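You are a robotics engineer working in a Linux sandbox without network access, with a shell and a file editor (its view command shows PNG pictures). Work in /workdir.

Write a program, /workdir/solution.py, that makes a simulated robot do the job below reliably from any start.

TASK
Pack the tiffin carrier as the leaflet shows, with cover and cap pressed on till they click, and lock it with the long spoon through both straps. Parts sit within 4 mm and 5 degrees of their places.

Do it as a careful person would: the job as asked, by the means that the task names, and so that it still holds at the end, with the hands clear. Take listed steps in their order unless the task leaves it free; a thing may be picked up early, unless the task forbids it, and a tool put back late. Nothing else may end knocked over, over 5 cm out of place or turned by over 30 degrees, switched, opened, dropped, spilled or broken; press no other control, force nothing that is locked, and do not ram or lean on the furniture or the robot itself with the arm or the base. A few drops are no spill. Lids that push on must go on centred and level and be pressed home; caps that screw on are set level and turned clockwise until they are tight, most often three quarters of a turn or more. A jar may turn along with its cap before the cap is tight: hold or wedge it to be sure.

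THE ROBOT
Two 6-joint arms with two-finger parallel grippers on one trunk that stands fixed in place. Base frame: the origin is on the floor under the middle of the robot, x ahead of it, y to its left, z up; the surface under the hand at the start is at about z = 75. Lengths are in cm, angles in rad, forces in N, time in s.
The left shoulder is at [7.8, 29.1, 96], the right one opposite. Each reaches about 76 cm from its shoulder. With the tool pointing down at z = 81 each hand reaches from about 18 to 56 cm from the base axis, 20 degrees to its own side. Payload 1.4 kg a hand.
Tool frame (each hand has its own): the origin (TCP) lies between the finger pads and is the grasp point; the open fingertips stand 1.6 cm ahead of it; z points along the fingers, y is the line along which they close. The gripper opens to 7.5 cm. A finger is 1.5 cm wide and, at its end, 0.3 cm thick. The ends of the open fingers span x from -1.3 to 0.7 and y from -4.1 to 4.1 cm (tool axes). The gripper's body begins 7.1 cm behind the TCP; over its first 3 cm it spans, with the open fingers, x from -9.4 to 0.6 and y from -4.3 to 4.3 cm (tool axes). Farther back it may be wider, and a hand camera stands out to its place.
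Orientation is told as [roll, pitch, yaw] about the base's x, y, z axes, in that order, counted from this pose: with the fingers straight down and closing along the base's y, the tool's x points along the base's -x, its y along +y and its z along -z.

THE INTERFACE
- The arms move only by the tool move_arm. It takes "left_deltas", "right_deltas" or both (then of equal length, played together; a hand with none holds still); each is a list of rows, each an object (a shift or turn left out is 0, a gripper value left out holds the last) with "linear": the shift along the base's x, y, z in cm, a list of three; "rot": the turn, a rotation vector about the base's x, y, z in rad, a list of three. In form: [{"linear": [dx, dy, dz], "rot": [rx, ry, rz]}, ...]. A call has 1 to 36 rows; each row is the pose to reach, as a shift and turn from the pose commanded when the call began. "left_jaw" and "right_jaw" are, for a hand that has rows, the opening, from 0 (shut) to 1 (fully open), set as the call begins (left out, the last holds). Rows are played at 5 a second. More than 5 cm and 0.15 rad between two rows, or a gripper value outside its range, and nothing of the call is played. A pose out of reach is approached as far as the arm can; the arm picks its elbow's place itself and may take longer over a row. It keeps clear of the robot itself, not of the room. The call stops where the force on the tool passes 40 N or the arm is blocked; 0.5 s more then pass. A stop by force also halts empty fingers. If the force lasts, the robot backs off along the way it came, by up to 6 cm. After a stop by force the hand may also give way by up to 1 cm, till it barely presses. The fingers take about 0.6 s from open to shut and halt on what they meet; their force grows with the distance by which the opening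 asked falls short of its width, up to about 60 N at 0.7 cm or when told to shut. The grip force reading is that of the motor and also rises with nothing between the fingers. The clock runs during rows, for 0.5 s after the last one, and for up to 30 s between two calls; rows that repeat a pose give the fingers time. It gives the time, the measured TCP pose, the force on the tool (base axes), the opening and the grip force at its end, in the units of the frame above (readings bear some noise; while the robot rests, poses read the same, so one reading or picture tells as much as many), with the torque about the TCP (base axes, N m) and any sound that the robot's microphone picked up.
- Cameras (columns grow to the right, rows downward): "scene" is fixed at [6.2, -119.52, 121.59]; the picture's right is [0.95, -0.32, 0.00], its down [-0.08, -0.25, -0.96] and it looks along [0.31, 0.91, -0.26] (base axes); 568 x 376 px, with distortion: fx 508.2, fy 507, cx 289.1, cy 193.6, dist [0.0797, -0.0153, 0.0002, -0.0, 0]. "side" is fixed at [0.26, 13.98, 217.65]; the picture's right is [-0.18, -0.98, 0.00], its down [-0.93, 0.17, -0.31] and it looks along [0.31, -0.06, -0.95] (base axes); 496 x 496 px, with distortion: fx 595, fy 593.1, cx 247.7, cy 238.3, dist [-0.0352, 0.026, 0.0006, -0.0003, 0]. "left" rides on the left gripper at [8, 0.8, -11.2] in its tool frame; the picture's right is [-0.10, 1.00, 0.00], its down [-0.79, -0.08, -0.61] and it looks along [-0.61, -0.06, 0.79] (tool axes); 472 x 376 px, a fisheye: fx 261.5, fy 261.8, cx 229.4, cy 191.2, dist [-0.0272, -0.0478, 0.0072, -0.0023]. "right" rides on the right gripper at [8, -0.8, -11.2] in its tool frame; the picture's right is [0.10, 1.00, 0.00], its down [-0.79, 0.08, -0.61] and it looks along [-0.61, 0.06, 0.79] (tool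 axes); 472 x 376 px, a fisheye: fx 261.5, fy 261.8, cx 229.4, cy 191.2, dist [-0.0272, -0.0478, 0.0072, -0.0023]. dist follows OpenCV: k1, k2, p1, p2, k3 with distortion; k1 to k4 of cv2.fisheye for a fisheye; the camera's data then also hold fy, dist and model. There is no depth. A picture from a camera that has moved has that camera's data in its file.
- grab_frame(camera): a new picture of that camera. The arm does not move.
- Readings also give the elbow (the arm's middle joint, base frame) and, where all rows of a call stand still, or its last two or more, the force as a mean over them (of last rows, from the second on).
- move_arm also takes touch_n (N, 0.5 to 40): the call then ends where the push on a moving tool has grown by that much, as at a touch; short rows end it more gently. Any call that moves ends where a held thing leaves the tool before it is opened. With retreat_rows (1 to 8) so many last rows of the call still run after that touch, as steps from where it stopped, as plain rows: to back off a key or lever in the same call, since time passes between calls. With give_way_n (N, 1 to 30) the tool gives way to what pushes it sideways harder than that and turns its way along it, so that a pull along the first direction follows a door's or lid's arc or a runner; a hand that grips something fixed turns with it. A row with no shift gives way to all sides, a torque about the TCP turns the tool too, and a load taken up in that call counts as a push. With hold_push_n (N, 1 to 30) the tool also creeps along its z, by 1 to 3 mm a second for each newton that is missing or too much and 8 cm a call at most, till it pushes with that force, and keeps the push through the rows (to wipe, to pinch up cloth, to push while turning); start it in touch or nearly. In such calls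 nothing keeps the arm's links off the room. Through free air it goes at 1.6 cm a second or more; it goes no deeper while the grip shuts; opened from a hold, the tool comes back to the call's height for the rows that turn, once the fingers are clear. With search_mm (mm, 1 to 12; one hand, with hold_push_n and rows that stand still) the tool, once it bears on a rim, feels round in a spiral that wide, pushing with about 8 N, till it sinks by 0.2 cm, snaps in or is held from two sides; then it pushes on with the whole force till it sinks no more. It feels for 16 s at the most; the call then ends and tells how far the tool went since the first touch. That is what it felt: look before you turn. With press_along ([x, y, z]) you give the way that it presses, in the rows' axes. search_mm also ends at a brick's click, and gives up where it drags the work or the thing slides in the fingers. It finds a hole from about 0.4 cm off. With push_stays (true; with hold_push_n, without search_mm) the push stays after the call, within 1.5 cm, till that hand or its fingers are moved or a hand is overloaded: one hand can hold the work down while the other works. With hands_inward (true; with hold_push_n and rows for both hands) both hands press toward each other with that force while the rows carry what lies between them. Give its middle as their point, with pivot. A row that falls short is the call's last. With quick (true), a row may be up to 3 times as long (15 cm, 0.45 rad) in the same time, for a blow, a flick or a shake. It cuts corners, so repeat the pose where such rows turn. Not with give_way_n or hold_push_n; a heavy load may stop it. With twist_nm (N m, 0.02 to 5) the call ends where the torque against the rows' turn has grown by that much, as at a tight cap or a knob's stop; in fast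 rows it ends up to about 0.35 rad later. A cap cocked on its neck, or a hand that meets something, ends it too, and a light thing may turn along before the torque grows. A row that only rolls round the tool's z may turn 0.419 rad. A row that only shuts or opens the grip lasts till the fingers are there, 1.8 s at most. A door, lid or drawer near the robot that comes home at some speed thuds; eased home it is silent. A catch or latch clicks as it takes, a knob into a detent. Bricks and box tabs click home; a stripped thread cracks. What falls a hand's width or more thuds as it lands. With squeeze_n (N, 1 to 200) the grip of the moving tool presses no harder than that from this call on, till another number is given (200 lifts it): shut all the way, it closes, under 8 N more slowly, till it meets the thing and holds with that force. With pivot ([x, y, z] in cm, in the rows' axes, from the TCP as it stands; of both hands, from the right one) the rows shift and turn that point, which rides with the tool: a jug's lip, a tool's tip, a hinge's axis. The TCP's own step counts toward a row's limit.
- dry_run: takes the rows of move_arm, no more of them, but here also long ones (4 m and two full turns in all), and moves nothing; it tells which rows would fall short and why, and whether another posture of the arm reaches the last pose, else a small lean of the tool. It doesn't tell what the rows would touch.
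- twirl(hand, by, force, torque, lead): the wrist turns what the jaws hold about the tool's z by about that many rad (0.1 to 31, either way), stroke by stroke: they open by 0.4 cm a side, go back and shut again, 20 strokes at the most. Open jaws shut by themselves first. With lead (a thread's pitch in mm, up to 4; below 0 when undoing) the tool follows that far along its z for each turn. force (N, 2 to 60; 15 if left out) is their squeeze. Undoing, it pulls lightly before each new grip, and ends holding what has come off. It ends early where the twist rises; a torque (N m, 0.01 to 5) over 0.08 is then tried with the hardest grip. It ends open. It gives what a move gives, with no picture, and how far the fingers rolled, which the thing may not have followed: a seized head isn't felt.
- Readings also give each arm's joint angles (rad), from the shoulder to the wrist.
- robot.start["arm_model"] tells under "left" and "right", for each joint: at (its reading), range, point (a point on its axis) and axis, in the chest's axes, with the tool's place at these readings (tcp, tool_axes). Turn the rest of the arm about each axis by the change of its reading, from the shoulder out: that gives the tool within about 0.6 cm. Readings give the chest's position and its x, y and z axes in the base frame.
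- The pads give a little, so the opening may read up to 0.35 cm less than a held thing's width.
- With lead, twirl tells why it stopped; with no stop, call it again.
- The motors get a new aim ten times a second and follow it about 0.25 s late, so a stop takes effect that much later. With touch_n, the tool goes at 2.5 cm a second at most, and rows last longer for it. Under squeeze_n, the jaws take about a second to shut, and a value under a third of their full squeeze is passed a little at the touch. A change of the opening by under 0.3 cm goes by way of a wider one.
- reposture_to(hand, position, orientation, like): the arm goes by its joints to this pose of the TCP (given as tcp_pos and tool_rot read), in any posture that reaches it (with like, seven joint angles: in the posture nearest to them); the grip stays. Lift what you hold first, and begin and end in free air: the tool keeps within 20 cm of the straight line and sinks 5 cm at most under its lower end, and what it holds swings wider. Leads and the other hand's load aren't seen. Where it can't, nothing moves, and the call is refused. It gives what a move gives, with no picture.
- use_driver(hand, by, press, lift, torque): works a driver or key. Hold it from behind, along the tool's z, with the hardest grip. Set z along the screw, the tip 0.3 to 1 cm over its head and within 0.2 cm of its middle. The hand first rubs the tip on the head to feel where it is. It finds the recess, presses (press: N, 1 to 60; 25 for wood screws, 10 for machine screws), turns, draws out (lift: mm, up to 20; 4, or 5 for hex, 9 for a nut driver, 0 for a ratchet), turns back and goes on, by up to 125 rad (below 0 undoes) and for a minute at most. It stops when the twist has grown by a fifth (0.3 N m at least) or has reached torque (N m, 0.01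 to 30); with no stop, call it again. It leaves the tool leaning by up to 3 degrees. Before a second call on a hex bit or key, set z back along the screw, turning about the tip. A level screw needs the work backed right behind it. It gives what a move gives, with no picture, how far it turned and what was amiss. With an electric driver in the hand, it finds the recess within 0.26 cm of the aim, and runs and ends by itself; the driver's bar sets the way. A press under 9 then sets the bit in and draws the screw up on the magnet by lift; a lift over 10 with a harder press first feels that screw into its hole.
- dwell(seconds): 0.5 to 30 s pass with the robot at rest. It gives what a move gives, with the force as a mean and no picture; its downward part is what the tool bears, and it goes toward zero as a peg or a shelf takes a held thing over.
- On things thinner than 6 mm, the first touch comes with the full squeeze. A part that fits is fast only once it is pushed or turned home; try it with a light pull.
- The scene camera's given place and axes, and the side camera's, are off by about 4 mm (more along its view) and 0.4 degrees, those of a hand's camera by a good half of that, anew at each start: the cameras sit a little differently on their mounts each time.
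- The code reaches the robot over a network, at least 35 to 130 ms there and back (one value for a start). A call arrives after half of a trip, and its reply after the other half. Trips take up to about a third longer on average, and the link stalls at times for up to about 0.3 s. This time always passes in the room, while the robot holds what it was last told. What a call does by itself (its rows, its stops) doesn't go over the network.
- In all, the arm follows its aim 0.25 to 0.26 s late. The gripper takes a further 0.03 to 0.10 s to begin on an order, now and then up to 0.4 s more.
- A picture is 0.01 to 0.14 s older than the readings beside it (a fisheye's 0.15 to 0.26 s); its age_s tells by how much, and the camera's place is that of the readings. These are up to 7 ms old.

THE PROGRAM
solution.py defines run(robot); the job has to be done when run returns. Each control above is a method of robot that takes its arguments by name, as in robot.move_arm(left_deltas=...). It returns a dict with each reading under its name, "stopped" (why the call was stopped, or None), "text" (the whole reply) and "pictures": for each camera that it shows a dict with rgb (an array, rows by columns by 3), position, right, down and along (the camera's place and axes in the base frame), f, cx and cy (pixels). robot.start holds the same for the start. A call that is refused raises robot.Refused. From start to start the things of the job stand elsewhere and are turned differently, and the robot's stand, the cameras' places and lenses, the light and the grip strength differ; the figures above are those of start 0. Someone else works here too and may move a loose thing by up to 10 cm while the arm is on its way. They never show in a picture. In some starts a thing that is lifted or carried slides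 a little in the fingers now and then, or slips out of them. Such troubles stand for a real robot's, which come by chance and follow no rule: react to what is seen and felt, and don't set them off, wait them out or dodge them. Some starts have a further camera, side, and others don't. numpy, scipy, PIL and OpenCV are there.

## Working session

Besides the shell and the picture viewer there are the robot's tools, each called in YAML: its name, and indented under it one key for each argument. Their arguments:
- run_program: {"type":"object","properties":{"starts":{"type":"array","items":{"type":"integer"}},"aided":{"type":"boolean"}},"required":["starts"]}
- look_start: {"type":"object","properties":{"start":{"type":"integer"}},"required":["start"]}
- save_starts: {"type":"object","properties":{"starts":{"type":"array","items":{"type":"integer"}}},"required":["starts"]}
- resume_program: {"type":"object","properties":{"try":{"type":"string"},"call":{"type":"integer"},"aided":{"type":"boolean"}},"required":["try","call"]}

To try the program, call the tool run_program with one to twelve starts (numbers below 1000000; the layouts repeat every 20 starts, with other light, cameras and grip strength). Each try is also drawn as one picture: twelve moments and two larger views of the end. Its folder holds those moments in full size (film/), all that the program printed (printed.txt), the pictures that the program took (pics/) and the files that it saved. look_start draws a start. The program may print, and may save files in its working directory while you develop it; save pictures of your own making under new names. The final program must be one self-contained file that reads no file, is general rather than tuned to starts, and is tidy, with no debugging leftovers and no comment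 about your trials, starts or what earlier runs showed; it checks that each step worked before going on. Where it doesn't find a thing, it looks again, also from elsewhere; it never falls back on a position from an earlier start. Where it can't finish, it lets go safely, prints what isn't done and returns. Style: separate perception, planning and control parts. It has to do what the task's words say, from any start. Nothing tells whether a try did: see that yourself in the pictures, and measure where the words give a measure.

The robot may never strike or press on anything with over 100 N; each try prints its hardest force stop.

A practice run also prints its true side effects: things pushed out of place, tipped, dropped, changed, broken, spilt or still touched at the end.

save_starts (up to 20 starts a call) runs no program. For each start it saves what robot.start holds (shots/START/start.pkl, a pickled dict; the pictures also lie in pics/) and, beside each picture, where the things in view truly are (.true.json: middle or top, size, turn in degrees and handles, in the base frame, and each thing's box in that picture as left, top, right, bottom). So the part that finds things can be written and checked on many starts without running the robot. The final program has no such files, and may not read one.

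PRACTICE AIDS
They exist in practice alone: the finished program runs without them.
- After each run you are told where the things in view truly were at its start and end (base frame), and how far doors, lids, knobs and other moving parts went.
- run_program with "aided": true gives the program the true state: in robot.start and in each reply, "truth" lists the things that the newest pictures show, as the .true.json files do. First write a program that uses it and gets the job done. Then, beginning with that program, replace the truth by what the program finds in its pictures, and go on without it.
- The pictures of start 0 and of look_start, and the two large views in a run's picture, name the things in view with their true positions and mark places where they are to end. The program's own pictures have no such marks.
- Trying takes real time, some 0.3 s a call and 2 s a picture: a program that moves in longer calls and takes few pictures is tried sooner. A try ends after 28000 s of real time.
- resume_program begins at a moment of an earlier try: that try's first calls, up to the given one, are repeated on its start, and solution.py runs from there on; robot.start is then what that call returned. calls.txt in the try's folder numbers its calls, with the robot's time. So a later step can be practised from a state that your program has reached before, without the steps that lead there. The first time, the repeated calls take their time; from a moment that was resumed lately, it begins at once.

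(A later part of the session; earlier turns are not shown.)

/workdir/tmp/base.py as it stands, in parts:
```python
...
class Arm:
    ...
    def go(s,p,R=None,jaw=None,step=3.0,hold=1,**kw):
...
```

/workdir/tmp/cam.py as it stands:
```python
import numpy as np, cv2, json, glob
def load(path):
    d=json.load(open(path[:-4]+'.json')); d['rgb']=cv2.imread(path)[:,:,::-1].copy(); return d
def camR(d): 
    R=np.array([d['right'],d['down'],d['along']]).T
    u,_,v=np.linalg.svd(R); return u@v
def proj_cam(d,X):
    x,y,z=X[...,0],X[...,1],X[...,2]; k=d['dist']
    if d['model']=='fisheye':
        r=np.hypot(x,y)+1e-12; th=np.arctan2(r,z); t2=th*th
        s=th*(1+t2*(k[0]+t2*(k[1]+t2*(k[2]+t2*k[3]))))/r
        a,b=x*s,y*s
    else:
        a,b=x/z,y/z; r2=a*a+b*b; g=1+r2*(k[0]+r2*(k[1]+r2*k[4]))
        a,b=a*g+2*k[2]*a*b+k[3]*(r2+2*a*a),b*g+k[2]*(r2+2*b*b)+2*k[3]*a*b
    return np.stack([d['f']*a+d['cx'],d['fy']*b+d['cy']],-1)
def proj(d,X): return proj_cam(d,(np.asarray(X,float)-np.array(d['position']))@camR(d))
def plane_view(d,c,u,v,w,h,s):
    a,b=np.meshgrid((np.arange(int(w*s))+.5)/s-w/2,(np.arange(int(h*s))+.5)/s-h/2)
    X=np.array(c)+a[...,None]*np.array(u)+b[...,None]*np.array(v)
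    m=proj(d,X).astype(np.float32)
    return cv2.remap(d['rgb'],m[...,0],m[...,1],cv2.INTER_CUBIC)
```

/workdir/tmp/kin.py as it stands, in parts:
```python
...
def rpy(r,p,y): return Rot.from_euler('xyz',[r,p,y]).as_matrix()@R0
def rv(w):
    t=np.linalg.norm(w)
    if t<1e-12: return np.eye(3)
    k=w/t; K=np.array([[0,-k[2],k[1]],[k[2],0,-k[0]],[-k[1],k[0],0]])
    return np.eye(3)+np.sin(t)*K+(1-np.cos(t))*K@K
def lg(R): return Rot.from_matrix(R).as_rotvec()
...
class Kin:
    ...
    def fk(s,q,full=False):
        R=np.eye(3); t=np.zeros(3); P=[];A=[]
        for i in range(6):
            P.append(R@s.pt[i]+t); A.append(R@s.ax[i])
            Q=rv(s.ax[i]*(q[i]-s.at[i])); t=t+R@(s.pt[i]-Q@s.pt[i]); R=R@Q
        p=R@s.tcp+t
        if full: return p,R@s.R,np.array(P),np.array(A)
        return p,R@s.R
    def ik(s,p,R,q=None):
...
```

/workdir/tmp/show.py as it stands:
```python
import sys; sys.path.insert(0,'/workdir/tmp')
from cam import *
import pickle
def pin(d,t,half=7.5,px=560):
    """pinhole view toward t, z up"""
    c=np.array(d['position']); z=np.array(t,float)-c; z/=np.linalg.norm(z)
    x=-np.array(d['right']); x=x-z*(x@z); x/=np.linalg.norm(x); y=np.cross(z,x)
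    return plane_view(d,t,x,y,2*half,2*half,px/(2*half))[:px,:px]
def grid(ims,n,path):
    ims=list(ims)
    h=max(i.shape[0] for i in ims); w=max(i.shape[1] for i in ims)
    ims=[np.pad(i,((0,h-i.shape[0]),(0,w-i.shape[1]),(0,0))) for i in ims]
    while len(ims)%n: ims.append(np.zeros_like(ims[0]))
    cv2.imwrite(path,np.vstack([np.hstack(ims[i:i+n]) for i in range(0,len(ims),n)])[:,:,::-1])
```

View /workdir/tmp/a.jpg

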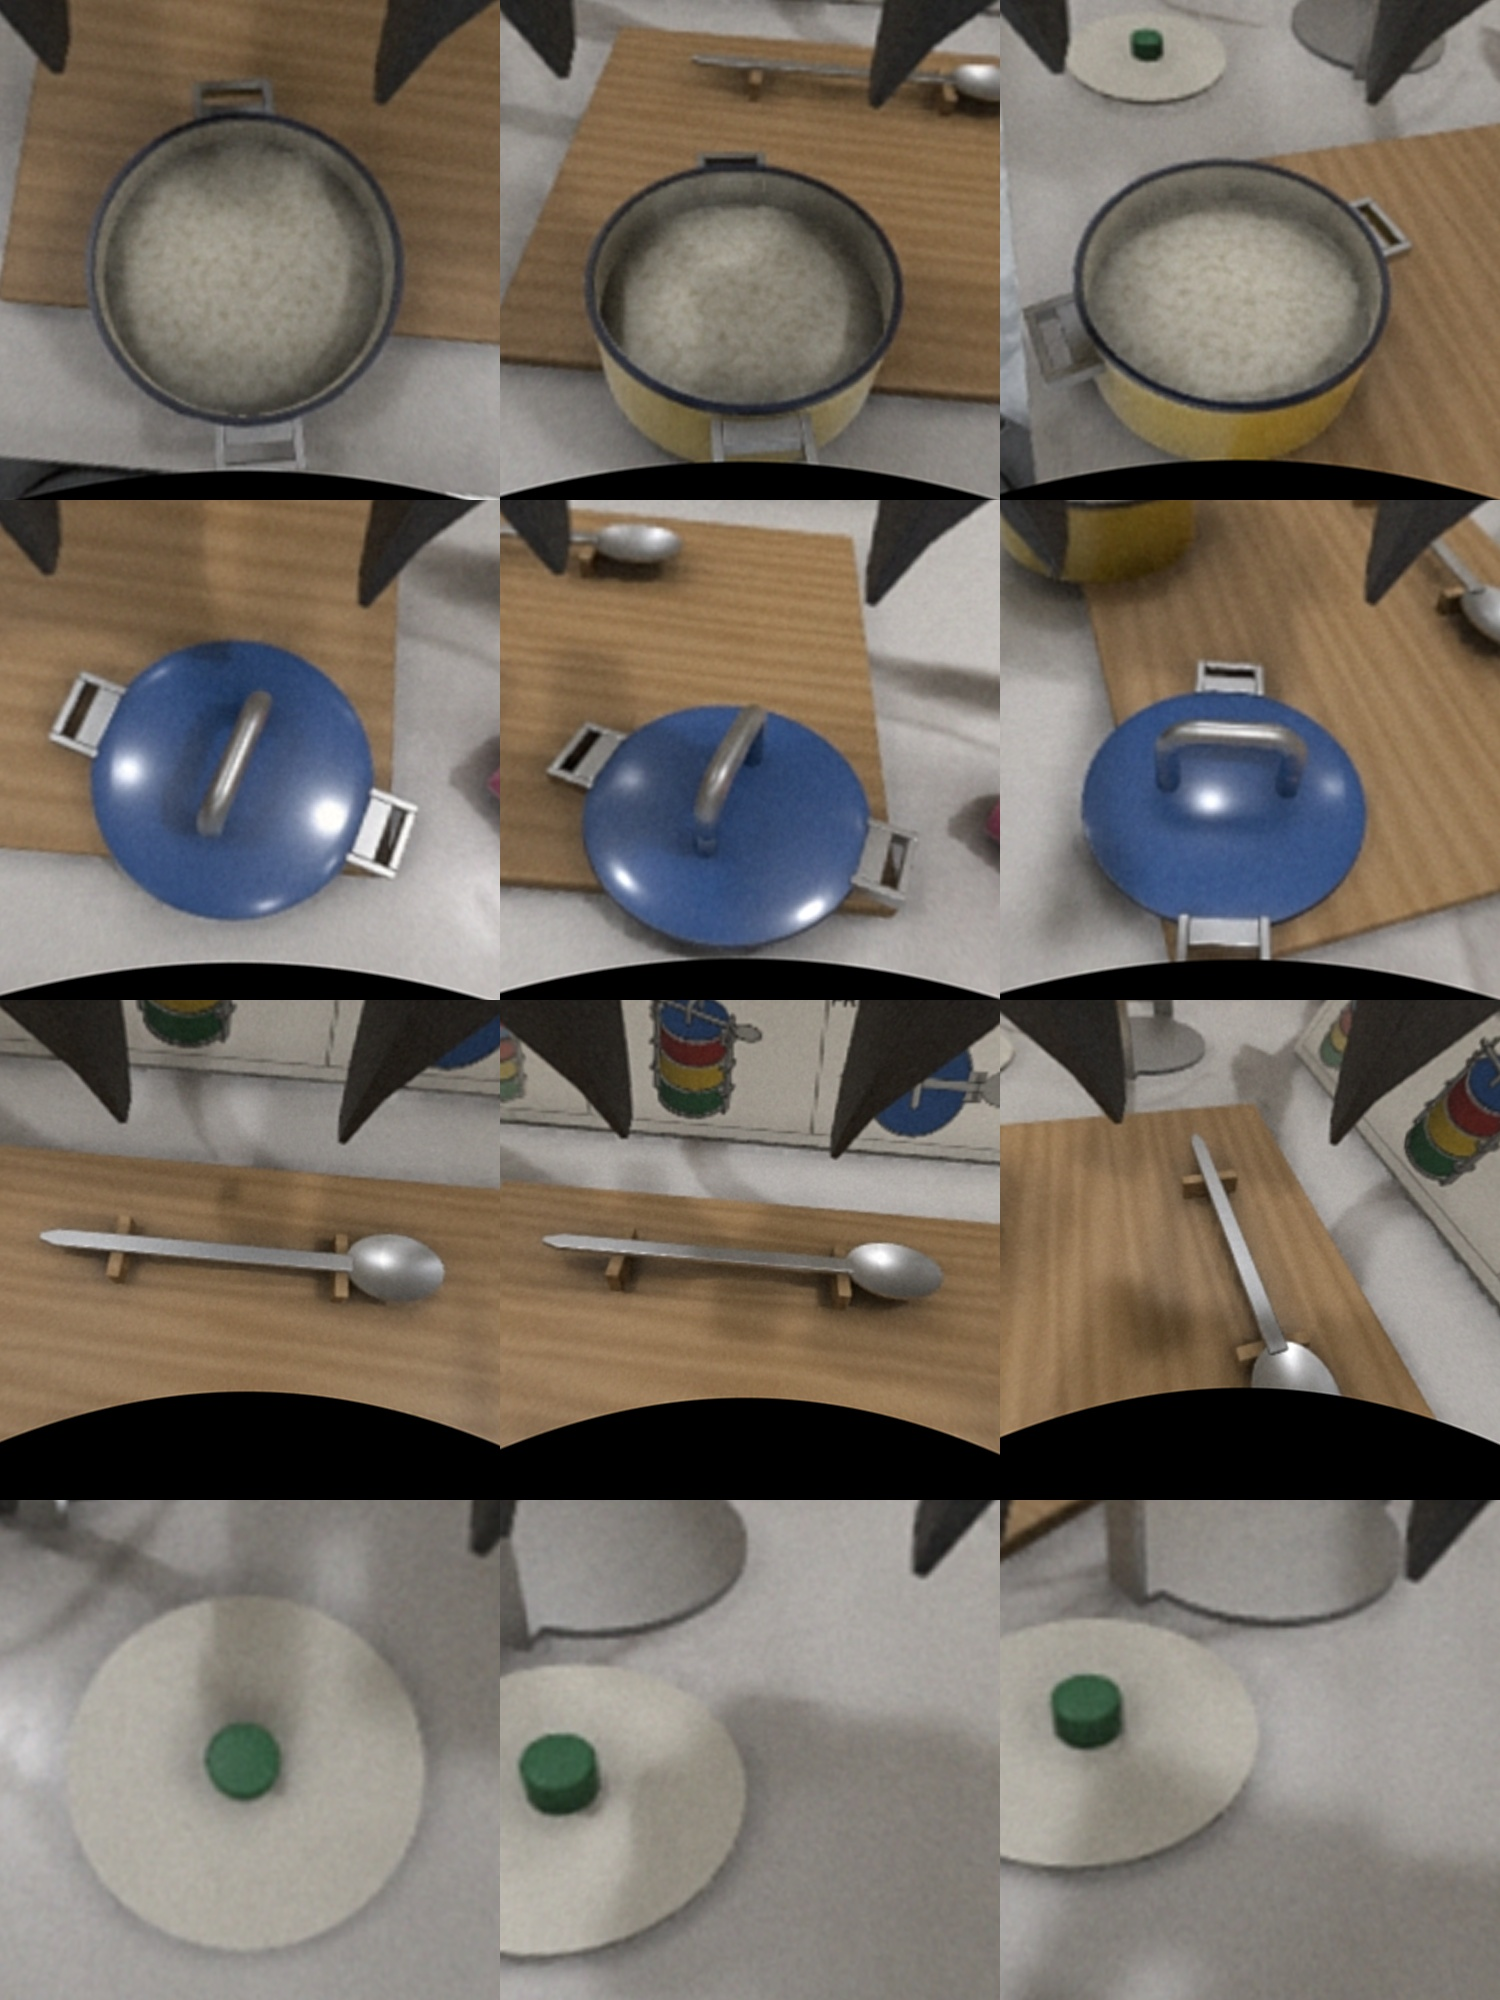

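View /workdir/tmp/b.jpg

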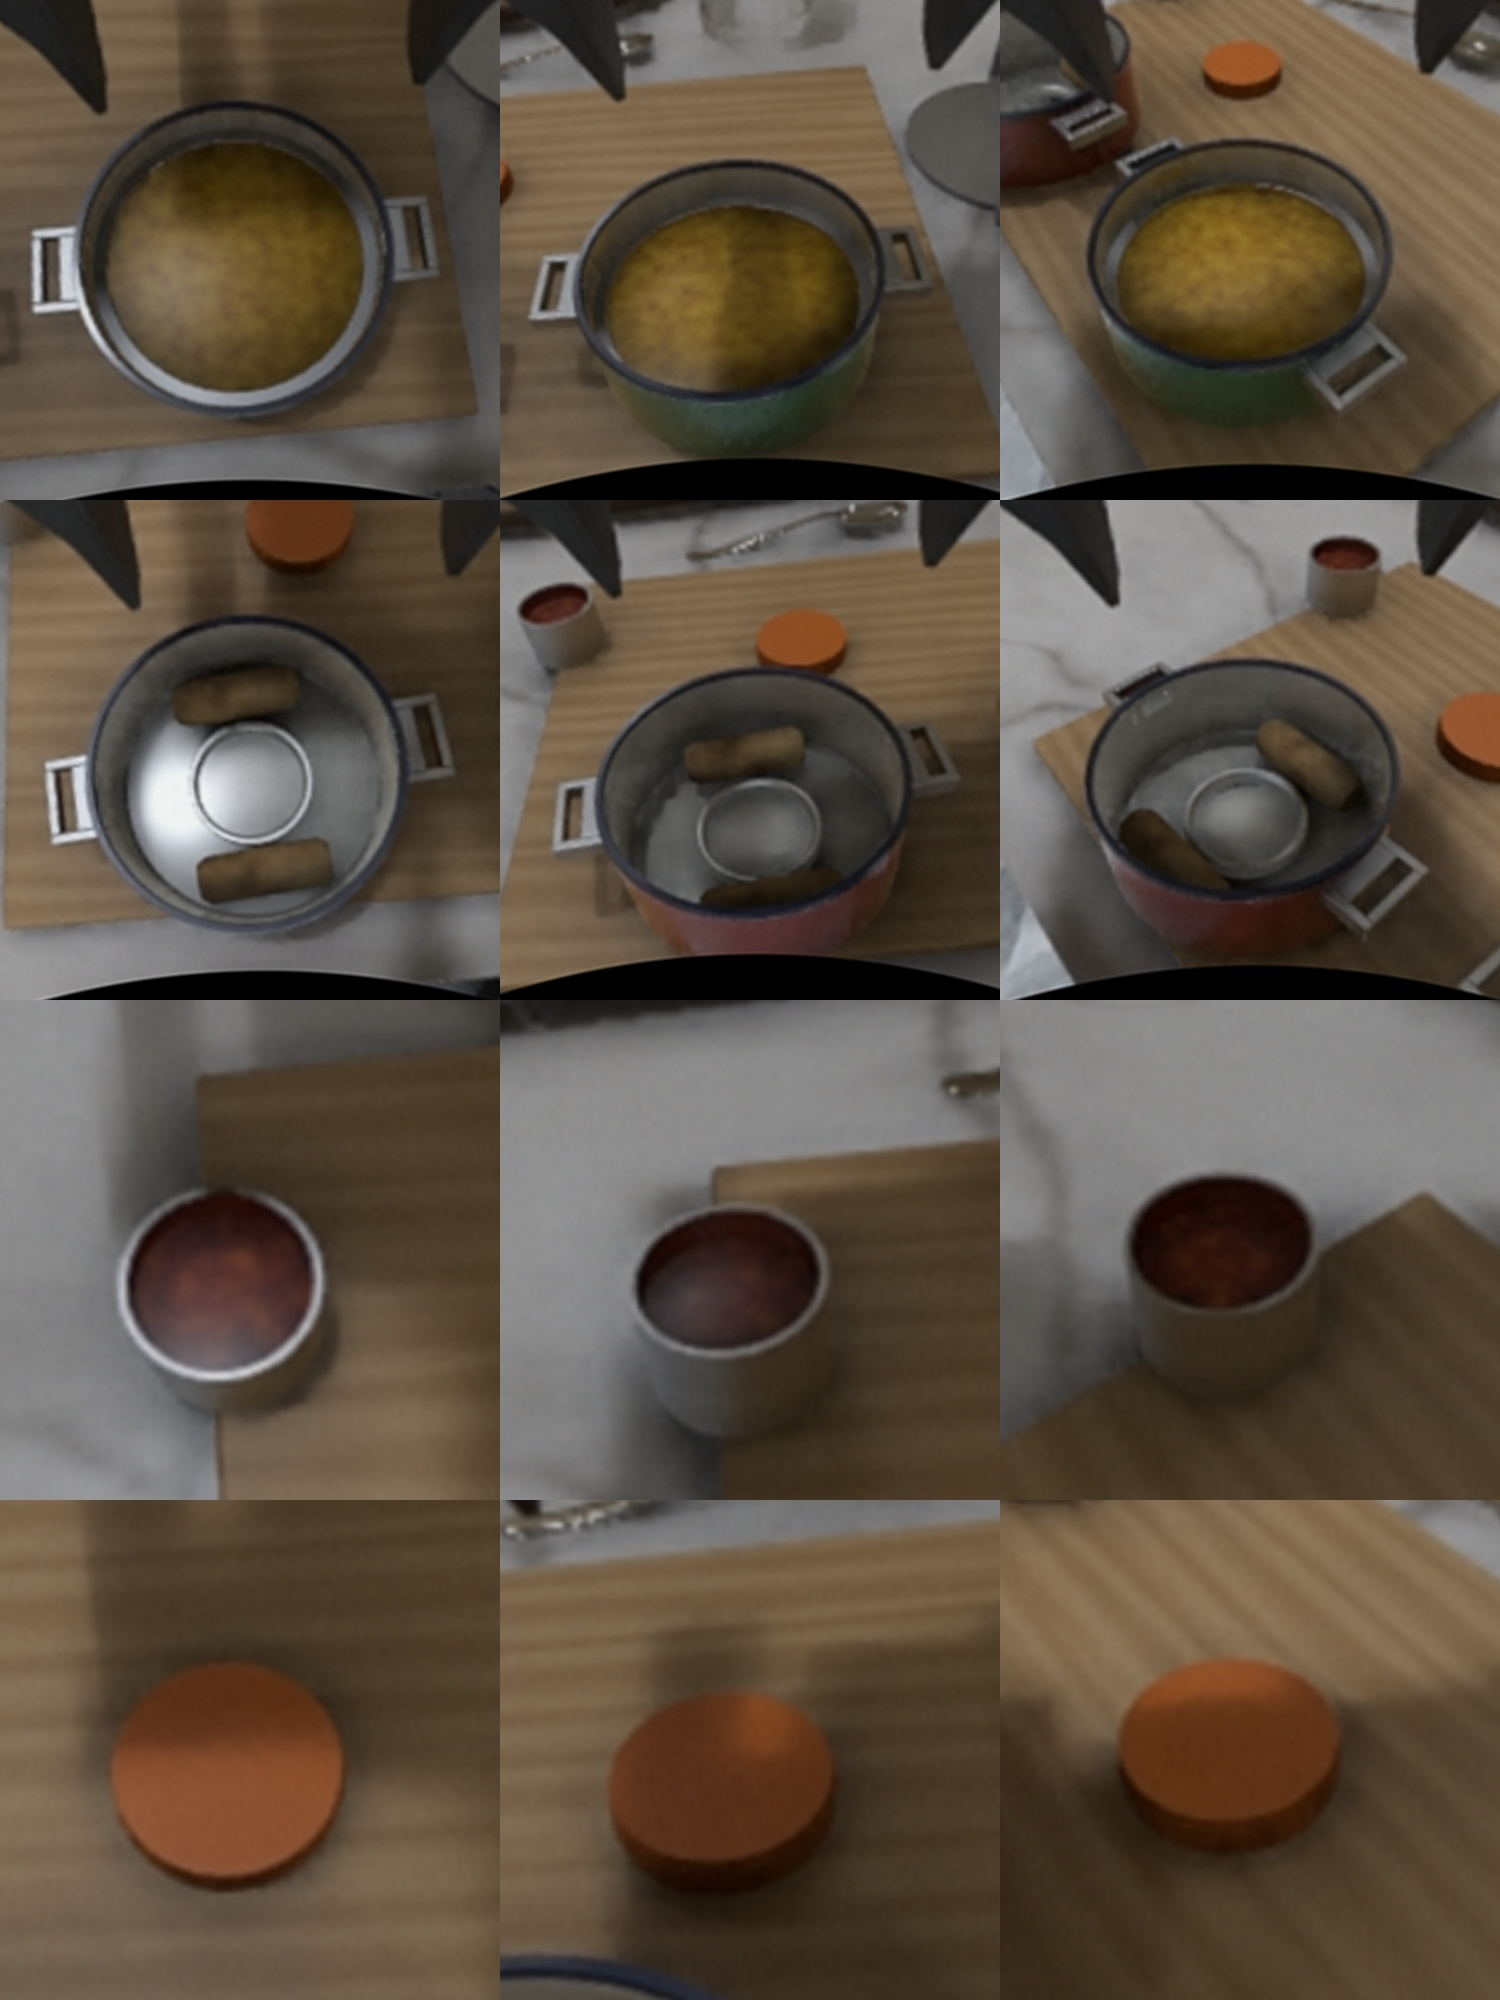

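View /workdir/tmp/c.png

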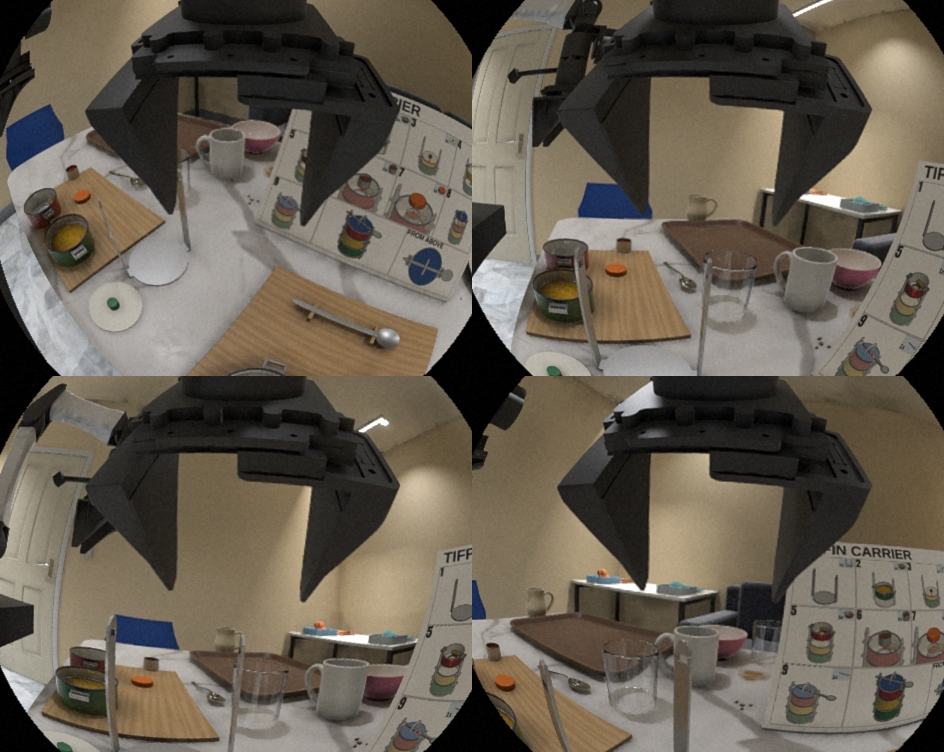

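```bash
cd /workdir; cat > solution.py <<'E'
import sys; sys.path.insert(0,'/workdir/tmp')
from base import *
def run(robot):
    A=Arm(robot,'right'); L=Arm(robot,'left')
    log=[]
    def look(H,name,t,d,R):
        g=H.look(t,d,R); log.append((name,t,H.hand,g['pictures'][H.hand],{k:v for k,v in H.last.items() if k!='pictures'}))
    def snap(H,name,t):
        g=robot.grab_frame(camera=H.hand); log.append((name,t,H.hand,g['pictures'][H.hand],{k:v for k,v in H.last.items() if k!='pictures'}))
    L.go([28,38,100])
    A.go([36,-14,102],rpy(0,-0.8,0.8))
    look(A,'f',[42.2,-2.5,89],10,rpy(0,-1.3,1.45))
    look(A,'f',[42.2,-2.5,89],7,rpy(0,-1.35,1.45))
    look(A,'f',[42.2,-2.5,89],7,rpy(0,-1.35,0.8))
    A.go(A.p+[-4,0,3])
    look(A,'f',[42.2,-2.5,89],7,rpy(0,-1.35,0.05))
    A.go(A.p+[0,0,3])
    look(A,'f',[42.2,3,83],25,rpy(0,-0.55,0.4))
    look(A,'f',[42.2,3,83],25,rpy(0,-0.55,1.0))
    look(A,'f',[42.2,3,83],25,rpy(0,-0.7,1.5))
    # gripper views
    A.go([33,-12,102],rpy(0,-1.35,1.5))
    for y,jaw in ((0,1),(0,0),(-0.8,0),(-1.57,0),(-1.57,1),(1.57,0)):
        L.go([30,12,96],rpy(0,0,y),jaw=jaw,hold=4)
        snap(A,'g',[30,12,103]); log[-1][4].update(L.last)
    pickle.dump(log,open('log.pkl','wb'))
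E
```

```text
(no output)
```

run_program:
  starts: [3]

```text
start 3: the program ran to its end; ended at 39 s after 30 calls; force stops 0; side effects: none; picture: runs/006_start3/film.png
truly, at the start (base frame, cm): carrier frame middle [42.2, 3.1, 82.6], turned -89.0 degrees; dal tin middle [40.1, 19.0, 77.8], turned 94.0 degrees; rice tin middle [31.3, -12.8, 77.8], turned -74.0 degrees; bread tin middle [30.1, 39.0, 77.8], turned -90.0 degrees; pickle pot middle [24.7, 28.9, 77.1], turned -159.0 degrees; carrier lid middle [31.3, -33.6, 77.8], turned 30.0 degrees; locking spoon middle [46.2, -21.3, 76.9], turned -84.0 degrees; dal cover middle [40.9, 33.3, 76.5], turned 178.0 degrees; pot cap middle [29.3, 3.8, 75.5], turned 52.0 degrees; first tiffin board middle [35.8, 31.0, 75.4], turned -90.0 degrees; tumbler middle [53.0, 19.5, 79.6], turned -90.0 degrees; second tiffin board middle [40.5, -24.0, 76.0], turned -84.0 degrees; teaspoon middle [49.5, 33.0, 75.7], turned -84.0 degrees; mug middle [66.5, 17.5, 79.7], turned 110.0 degrees; toothpick holder middle [27.8, -46.1, 76.4], turned -46.0 degrees
truly, at the end (base frame, cm): carrier frame middle [42.2, 3.1, 82.6], turned -89.0 degrees; dal tin middle [40.1, 19.0, 77.8], turned 94.0 degrees; rice tin middle [31.3, -12.8, 77.8], turned -74.0 degrees; bread tin middle [30.1, 39.0, 77.8], turned -90.0 degrees; pickle pot middle [24.7, 28.9, 77.1], turned -159.0 degrees; carrier lid middle [31.3, -33.6, 77.8], turned 30.0 degrees; locking spoon middle [46.2, -21.3, 76.9], turned -84.0 degrees; dal cover middle [40.9, 33.3, 76.5], turned 178.0 degrees; pot cap middle [29.3, 3.8, 75.5], turned 52.0 degrees; first tiffin board middle [35.8, 31.0, 75.4], turned -90.0 degrees; tumbler middle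 [53.0, 19.5, 79.6], turned -90.0 degrees; second tiffin board middle [40.5, -24.0, 76.0], turned -84.0 degrees; teaspoon middle [49.5, 33.0, 75.7], turned -84.0 degrees; bread crumb middle [59.8, 4.7, 75.2], turned 60.0 degrees; bread crumb middle [61.0, 5.0, 75.2], turned -90.0 degrees; bread crumb middle [61.7, 6.1, 75.2], turned 10.0 degrees
left [ 28.  38. 100.] err [-0.08  0.07  0.25] [ 0.74 -0.23  0.12] F [-1.9, -0.4, -1.4] open 7.51 2.4 {}
right [ 36. -14. 102.] err [-0.03 -0.03 -0.22] [-0.63  0.5  -0.2 ] F [0.6, 0.0, 0.6] open 7.51 5.3 {}
right [41.76  0.51 93.92] err [ 0.01 -0.21  0.38] [-0.13 -0.12 -0.55] F [0.4, -0.7, 0.4] open 7.51 7.6 {}
right [42.09  3.24 94.15] err [-0.03 -0.31  0.08] [-0.53  0.37  0.2 ] F [-0.7, -0.4, 0.5] open 7.51 8.8 {}
right [45.59  2.13 94.15] err [ 0.06 -0.14 -0.78] [-0.74  0.55  0.07] F [0.6, -0.5, -1.1] open 7.51 11.0 {}
right [41.59  2.13 97.15] err [0.13 0.15 0.01] [ 0.24 -0.66  0.09] F [0.5, 0.4, -0.1] open 7.51 12.4 {}
right [47.84 -1.42 94.15] err [-0.02 -0.19  0.37] [-0.02 -0.35  0.35] F [-0.4, -1.0, 0.9] open 7.51 14.7 {}
right [47.84 -1.42 97.15] err [ 0.06 -0.16 -1.03] [-1.2   0.75  0.24] F [0.5, 0.4, -0.2] open 7.51 15.9 {}
right [37.04  1.69 95.05] err [ 0.19 -0.31  0.07] [-0.05 -0.52 -0.27] F [-1.5, -2.2, -0.1] open 7.51 18.4 {}
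right [38.69 -0.99 95.05] err [-0.04  0.22 -0.51] [-0.28  0.3  -0.23] F [-0.5, 0.4, -0.4] open 7.51 20.6 {}
right [40.91 -3.93 94.13] err [-0.21  0.11  0.23] [-0.04 -0.52 -0.33] F [-2.0, -0.7, -0.5] open 7.51 22.6 {}
right [ 33. -12. 102.] err [-0.04  0.28 -0.21] [-0.56  0.22 -0.25] F [1.1, 1.3, -0.6] open 7.51 24.8 {}
left [30. 12. 96.] err [0.06 0.04 0.08] [-0.11  0.23 -0.23] F [-0.3, 1.7, -0.6] open 7.51 28.1 {}
left [30. 12. 96.] err [0.12 0.   0.03] [-0.11  0.23 -0.23] F [-0.6, 0.4, 0.1] open 0.0 30.3 {}
left [30. 12. 96.] err [-0.14  0.12  0.04] [-0.12  0.12  0.86] F [-0.2, 0.8, -0.1] open 0.0 33.4 {}
left [30. 12. 96.] err [ 0.   -0.03 -0.18] [0.51 0.69 0.98] F [1.6, 0.1, 0.5] open 0.0 36.3 {}
left [30. 12. 96.] err [-0.04 -0.01 -0.14] [0.23 0.4  0.46] F [1.3, 0.2, 0.0] open 7.51 38.5 {}
UNREACH [30. 12. 96.] 0.532137515368587
```

```bash
cd /workdir; python3 - <<'E'
import sys; sys.path.insert(0,'tmp')
from show import *
log=pickle.load(open(sorted(glob.glob('runs/*_start3/log.pkl'))[-1],'rb'))
ims=[pin(d,t,h_,500) for (n,t,h,d,r),h_ in zip(log,[3,2.2,2.2,2.2,10,10,10]+[13]*6)]
grid(ims[:7],4,'tmp/a.jpg'); grid(ims[7:],3,'tmp/b.jpg')
E
```

```text
(no output)
```

View /workdir/tmp/a.jpg

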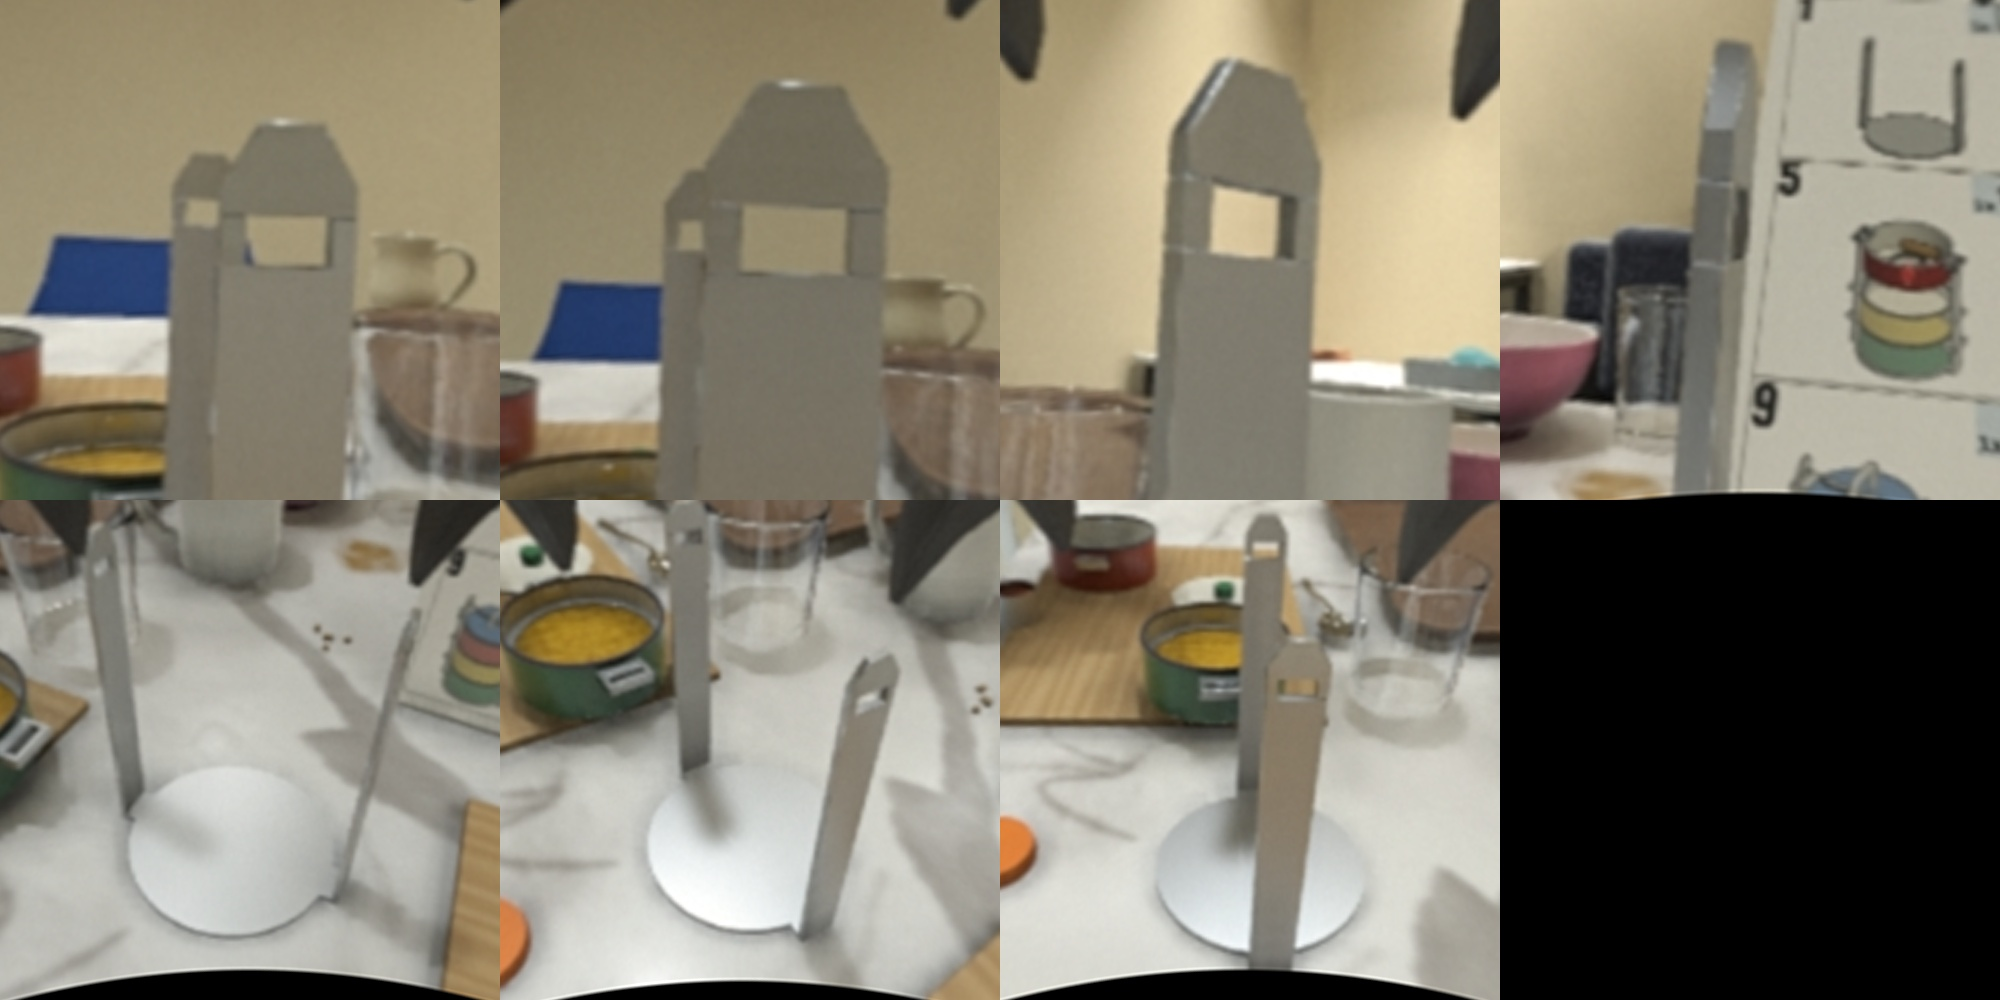

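View /workdir/tmp/b.jpg

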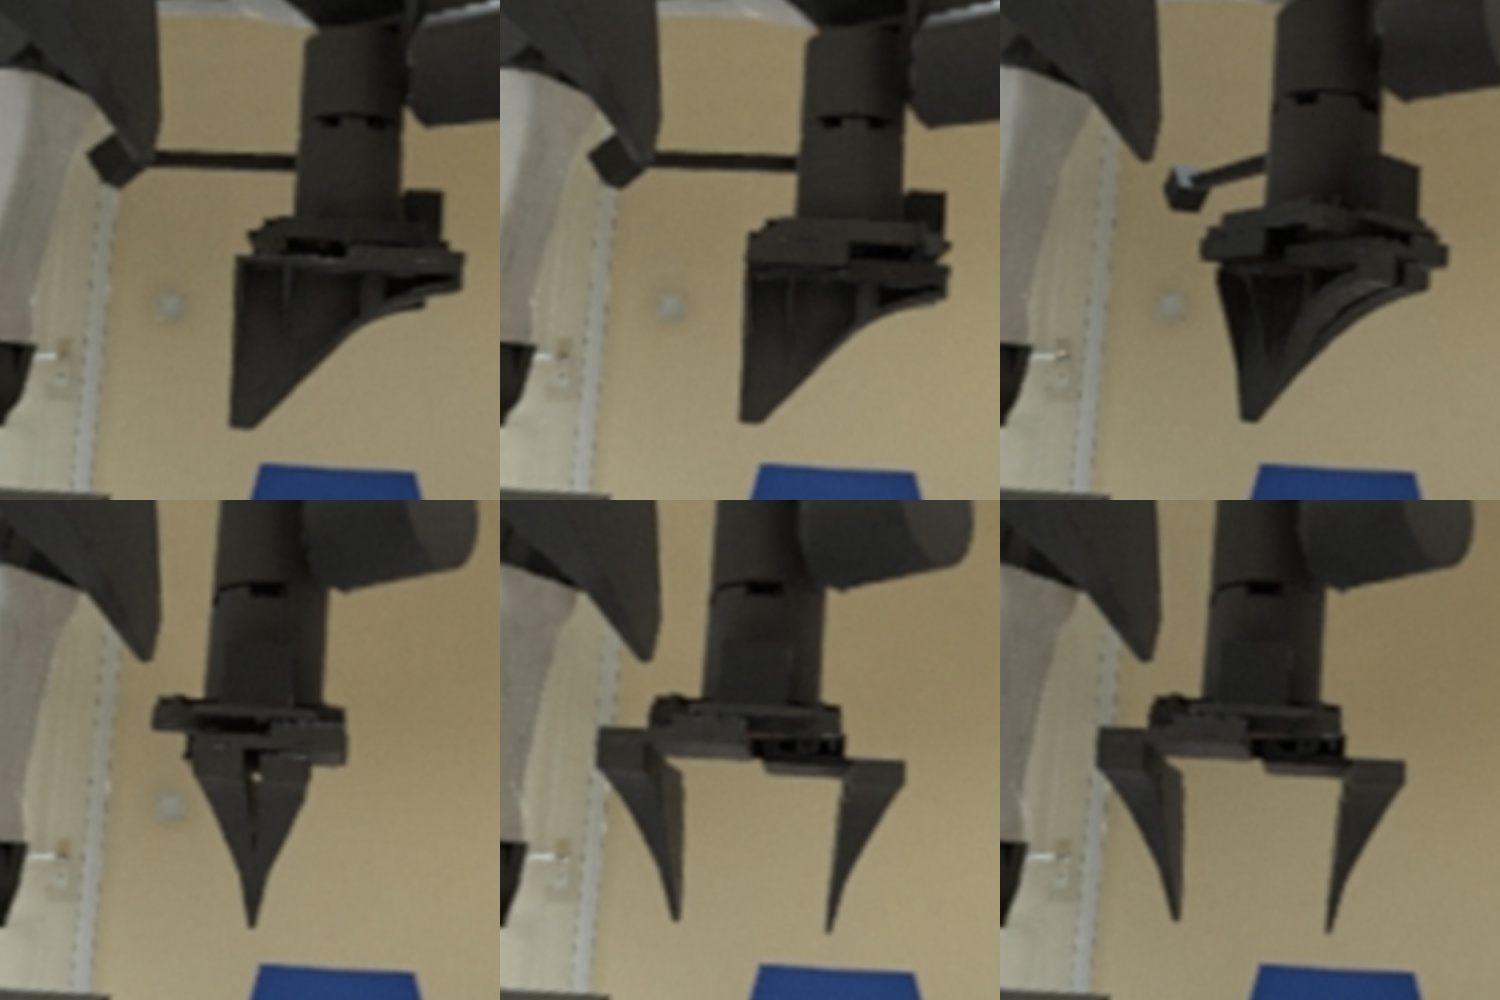

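```bash
cd /workdir; cat > solution.py <<'E'
import sys; sys.path.insert(0,'/workdir/tmp')
from base import *
import io, contextlib
def run(robot):
    t0=time.time()
    A=Arm(robot,'right'); L=Arm(robot,'left')
    rng=np.random.default_rng(int(robot.start['left_tcp_pos'][0]*100))
    log=[]; moves=[]
    def go(H,p,R,**kw):
        with contextlib.redirect_stdout(io.StringIO()): r=H.go(p,R,**kw)
        moves.append((H.hand,H.p.copy(),H.R.copy(),{k:v for k,v in r.items() if k!='pictures'}))
    def snap(H):
        g=robot.grab_frame(camera=H.hand); log.append((H.hand,g['pictures'][H.hand],len(moves)-1))
    for H,O,sg in ((L,A,1),(A,L,-1)):
        go(O,[20,-sg*45,100],rpy(0,0,0))
        n=0
        while n<14:
            p=np.array([rng.uniform(24,46),sg*rng.uniform(-2,40),rng.uniform(95,102)])
            yaw=rng.uniform(-1.7,1.7); pitch=rng.uniform(-0.6,0.1)
            R=rpy(rng.uniform(-.15,.15),pitch,yaw)
            cam=p+R@[8,0,-11.2]; ray=R@[-0.3,0,0.95]; t=cam+ray*(cam[2]-76)/-ray[2]
            if not(33<t[0]<52 and -40<t[1]<35) or H.K.ik(p+[1,0,1],R)[1]>0.01 or H.K.ik((p+H.p)/2,rv(lg(R@H.R.T)/2)@H.R)[1]>0.01 or np.linalg.norm(lg(R@H.R.T))>2.0: continue
            go(H,p,R); snap(H); n+=1
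            if n%5==0:
                q=H.K.ik(H.p,H.R)[0]
                for d in (0.04,-0.04):
                    s=rng.choice([-1,1],6) if d>0 else s
                    go(H,*H.K.fk(q+d*s)); go(H,*H.K.fk(q)); snap(H)
    print('t',time.time()-t0)
    go(A,[38,-8,96],rpy(0,-0.4,1.2))
    for ax in range(3):
        for k in [1]*5+[-1]*7:
            go(A,A.p+0.2*k*np.eye(3)[ax],A.R,hold=0)
    print('t',time.time()-t0,t0, moves[-1][3]['time_s'])
    pickle.dump((robot.start,log,moves),open('log.pkl','wb'))
E
```

```text
(no output)
```

run_program:
  starts: [0,5,9]
  aided: true

```text
start 0: the program ran to its end; ended at 130 s after 119 calls; force stops 0; side effects: none; picture: runs/007_start0/film.png
truly, at the start (base frame, cm): carrier frame middle [47.6, 3.5, 82.6], turned -116.0 degrees; dal tin middle [33.0, 21.8, 77.8], turned -93.0 degrees; rice tin middle [32.0, -16.4, 77.8], turned -171.0 degrees; bread tin middle [32.5, 36.7, 77.8], turned 92.0 degrees; pickle pot middle [45.6, 44.7, 77.1], turned 26.0 degrees; carrier lid middle [33.6, -33.9, 77.8], turned 73.0 degrees; locking spoon middle [48.0, -21.5, 76.9], turned -90.0 degrees; dal cover middle [33.1, 2.6, 75.7], turned 23.0 degrees; pot cap middle [42.5, 33.5, 76.3], turned -20.0 degrees; first tiffin board middle [39.2, 29.5, 75.4], turned -93.0 degrees; second tiffin board middle [42.0, -23.5, 76.0], turned -90.0 degrees; tumbler middle [58.0, 19.5, 79.6], turned -90.0 degrees; teaspoon middle [54.5, 33.0, 75.7], turned -84.0 degrees
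truly, at the end (base frame, cm): carrier frame middle [47.6, 3.5, 82.6], turned -116.0 degrees; dal tin middle [33.0, 21.8, 77.8], turned -93.0 degrees; rice tin middle [32.0, -16.4, 77.8], turned -171.0 degrees; bread tin middle [32.5, 36.7, 77.8], turned 92.0 degrees; pickle pot middle [45.6, 44.7, 77.1], turned 26.0 degrees; carrier lid middle [33.6, -33.9, 77.8], turned 73.0 degrees; locking spoon middle [48.0, -21.5, 76.9], turned -90.0 degrees; dal cover middle [33.1, 2.6, 75.7], turned 23.0 degrees; pot cap middle [42.5, 33.5, 76.3], turned -20.0 degrees; second tiffin board middle [42.0, -23.5, 76.0], turned -90.0 degrees; first tiffin board middle [39.2, 29.5, 75.4], turned -93.0 degrees; leaflet middle [69.7, -20.2, 88.3], turned -90.0 degrees; tumbler middle [58.0, 19.5, 79.6], turned -90.0 degrees; toothpick holder middle [32.9, -46.1, 76.4], turned -46.0 degrees; teaspoon middle [54.5, 33.0, 75.7], turned -84.0 degrees
t 149.5901975631714
t 179.63578605651855 1798047083.7965267 130.2

start 5: the program ran to its end; ended at 129 s after 119 calls; force stops 0; side effects: none; picture: runs/007_start5/film.png
truly, at the start (base frame, cm): carrier frame middle [57.1, 0.2, 82.6], turned -109.0 degrees; dal tin middle [38.6, 18.1, 77.8], turned -92.0 degrees; rice tin middle [39.7, -0.6, 77.0], turned 18.0 degrees; bread tin middle [35.7, 35.9, 77.8], turned -46.0 degrees; pickle pot middle [49.2, 43.0, 76.8], turned -172.0 degrees; carrier lid middle [42.2, -38.0, 77.8], turned 33.0 degrees; locking spoon middle [55.5, -24.8, 76.9], turned -81.0 degrees; dal cover middle [50.8, 17.2, 76.5], turned -92.0 degrees; pot cap middle [58.3, 45.8, 75.5], turned -107.0 degrees; first tiffin board middle [44.5, 25.9, 75.4], turned -92.0 degrees; second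 tiffin board middle [49.8, -27.7, 76.0], turned -81.0 degrees; teaspoon middle [59.5, 28.0, 75.7], turned -84.0 degrees; tumbler middle [63.0, 14.5, 79.6], turned -90.0 degrees
truly, at the end (base frame, cm): carrier frame middle [57.1, 0.2, 82.6], turned -109.0 degrees; dal tin middle [38.6, 18.1, 77.8], turned -92.0 degrees; rice tin middle [39.7, -0.6, 77.0], turned 18.0 degrees; bread tin middle [35.7, 35.9, 77.8], turned -46.0 degrees; pickle pot middle [49.2, 43.0, 76.8], turned -172.0 degrees; carrier lid middle [42.2, -38.0, 77.8], turned 33.0 degrees; locking spoon middle [55.5, -24.8, 76.9], turned -81.0 degrees; dal cover middle [50.8, 17.2, 76.5], turned -92.0 degrees; pot cap middle [58.3, 45.8, 75.5], turned -107.0 degrees; second tiffin board middle [49.8, -27.7, 76.0], turned -81.0 degrees; tumbler middle [63.0, 14.5, 79.6], turned -90.0 degrees; first tiffin board middle [44.5, 25.9, 75.4], turned -92.0 degrees; leaflet middle [76.0, -26.5, 88.3], turned -90.0 degrees
t 146.32219529151917
t 179.7812523841858 1798047084.775785 129.1

start 9: the program ran to its end; ended at 136 s after 119 calls; force stops 0; side effects: none; picture: runs/007_start9/film.png
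truly, at the start (base frame, cm): carrier frame middle [52.3, -13.0, 82.6], turned 12.0 degrees; dal tin middle [45.1, 3.0, 77.8], turned -90.0 degrees; rice tin middle [48.1, -28.0, 77.8], turned 21.0 degrees; bread tin middle [47.6, 22.3, 77.8], turned -95.0 degrees; pickle pot middle [57.6, 31.2, 76.3], turned -1.0 degrees; carrier lid middle [51.8, -52.9, 77.8], turned 167.0 degrees; locking spoon middle [62.4, -39.5, 76.9], turned -90.0 degrees; dal cover middle [57.3, 2.5, 76.5], turned -90.0 degrees; pot cap middle [37.7, 13.6, 75.9], turned -116.0 degrees; holder cap middle [40.4, -68.4, 76.4], turned -49.0 degrees; toothpick holder middle [42.8, -66.1, 76.4], turned -46.0 degrees; second tiffin board middle [56.4, -41.5, 76.0], turned -90.0 degrees
truly, at the end (base frame, cm): carrier frame middle [52.3, -13.0, 82.6], turned 12.0 degrees; dal tin middle [45.1, 3.0, 77.8], turned -90.0 degrees; rice tin middle [48.1, -28.0, 77.8], turned 21.0 degrees; bread tin middle [47.6, 22.3, 77.8], turned -95.0 degrees; pickle pot middle [57.6, 31.2, 76.3], turned -1.0 degrees; carrier lid middle [51.8, -52.9, 77.8], turned 167.0 degrees; locking spoon middle [62.4, -39.5, 76.9], turned -90.0 degrees; dal cover middle [57.3, 2.5, 76.5], turned -90.0 degrees; pot cap middle [37.7, 13.6, 75.9], turned -116.0 degrees; first tiffin board middle [50.8, 11.0, 75.4], turned -90.0 degrees; tumbler middle [68.0, -0.5, 79.6], turned -90.0 degrees; teaspoon middle [64.5, 13.0, 75.7], turned -84.0 degrees; second tiffin board middle [56.4, -41.5, 76.0], turned -90.0 degrees; bread crumb middle [76.0, -15.0, 75.2], turned -90.0 degrees
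t 141.2665147781372
t 181.61575746536255 1798047083.7941332 135.5
```

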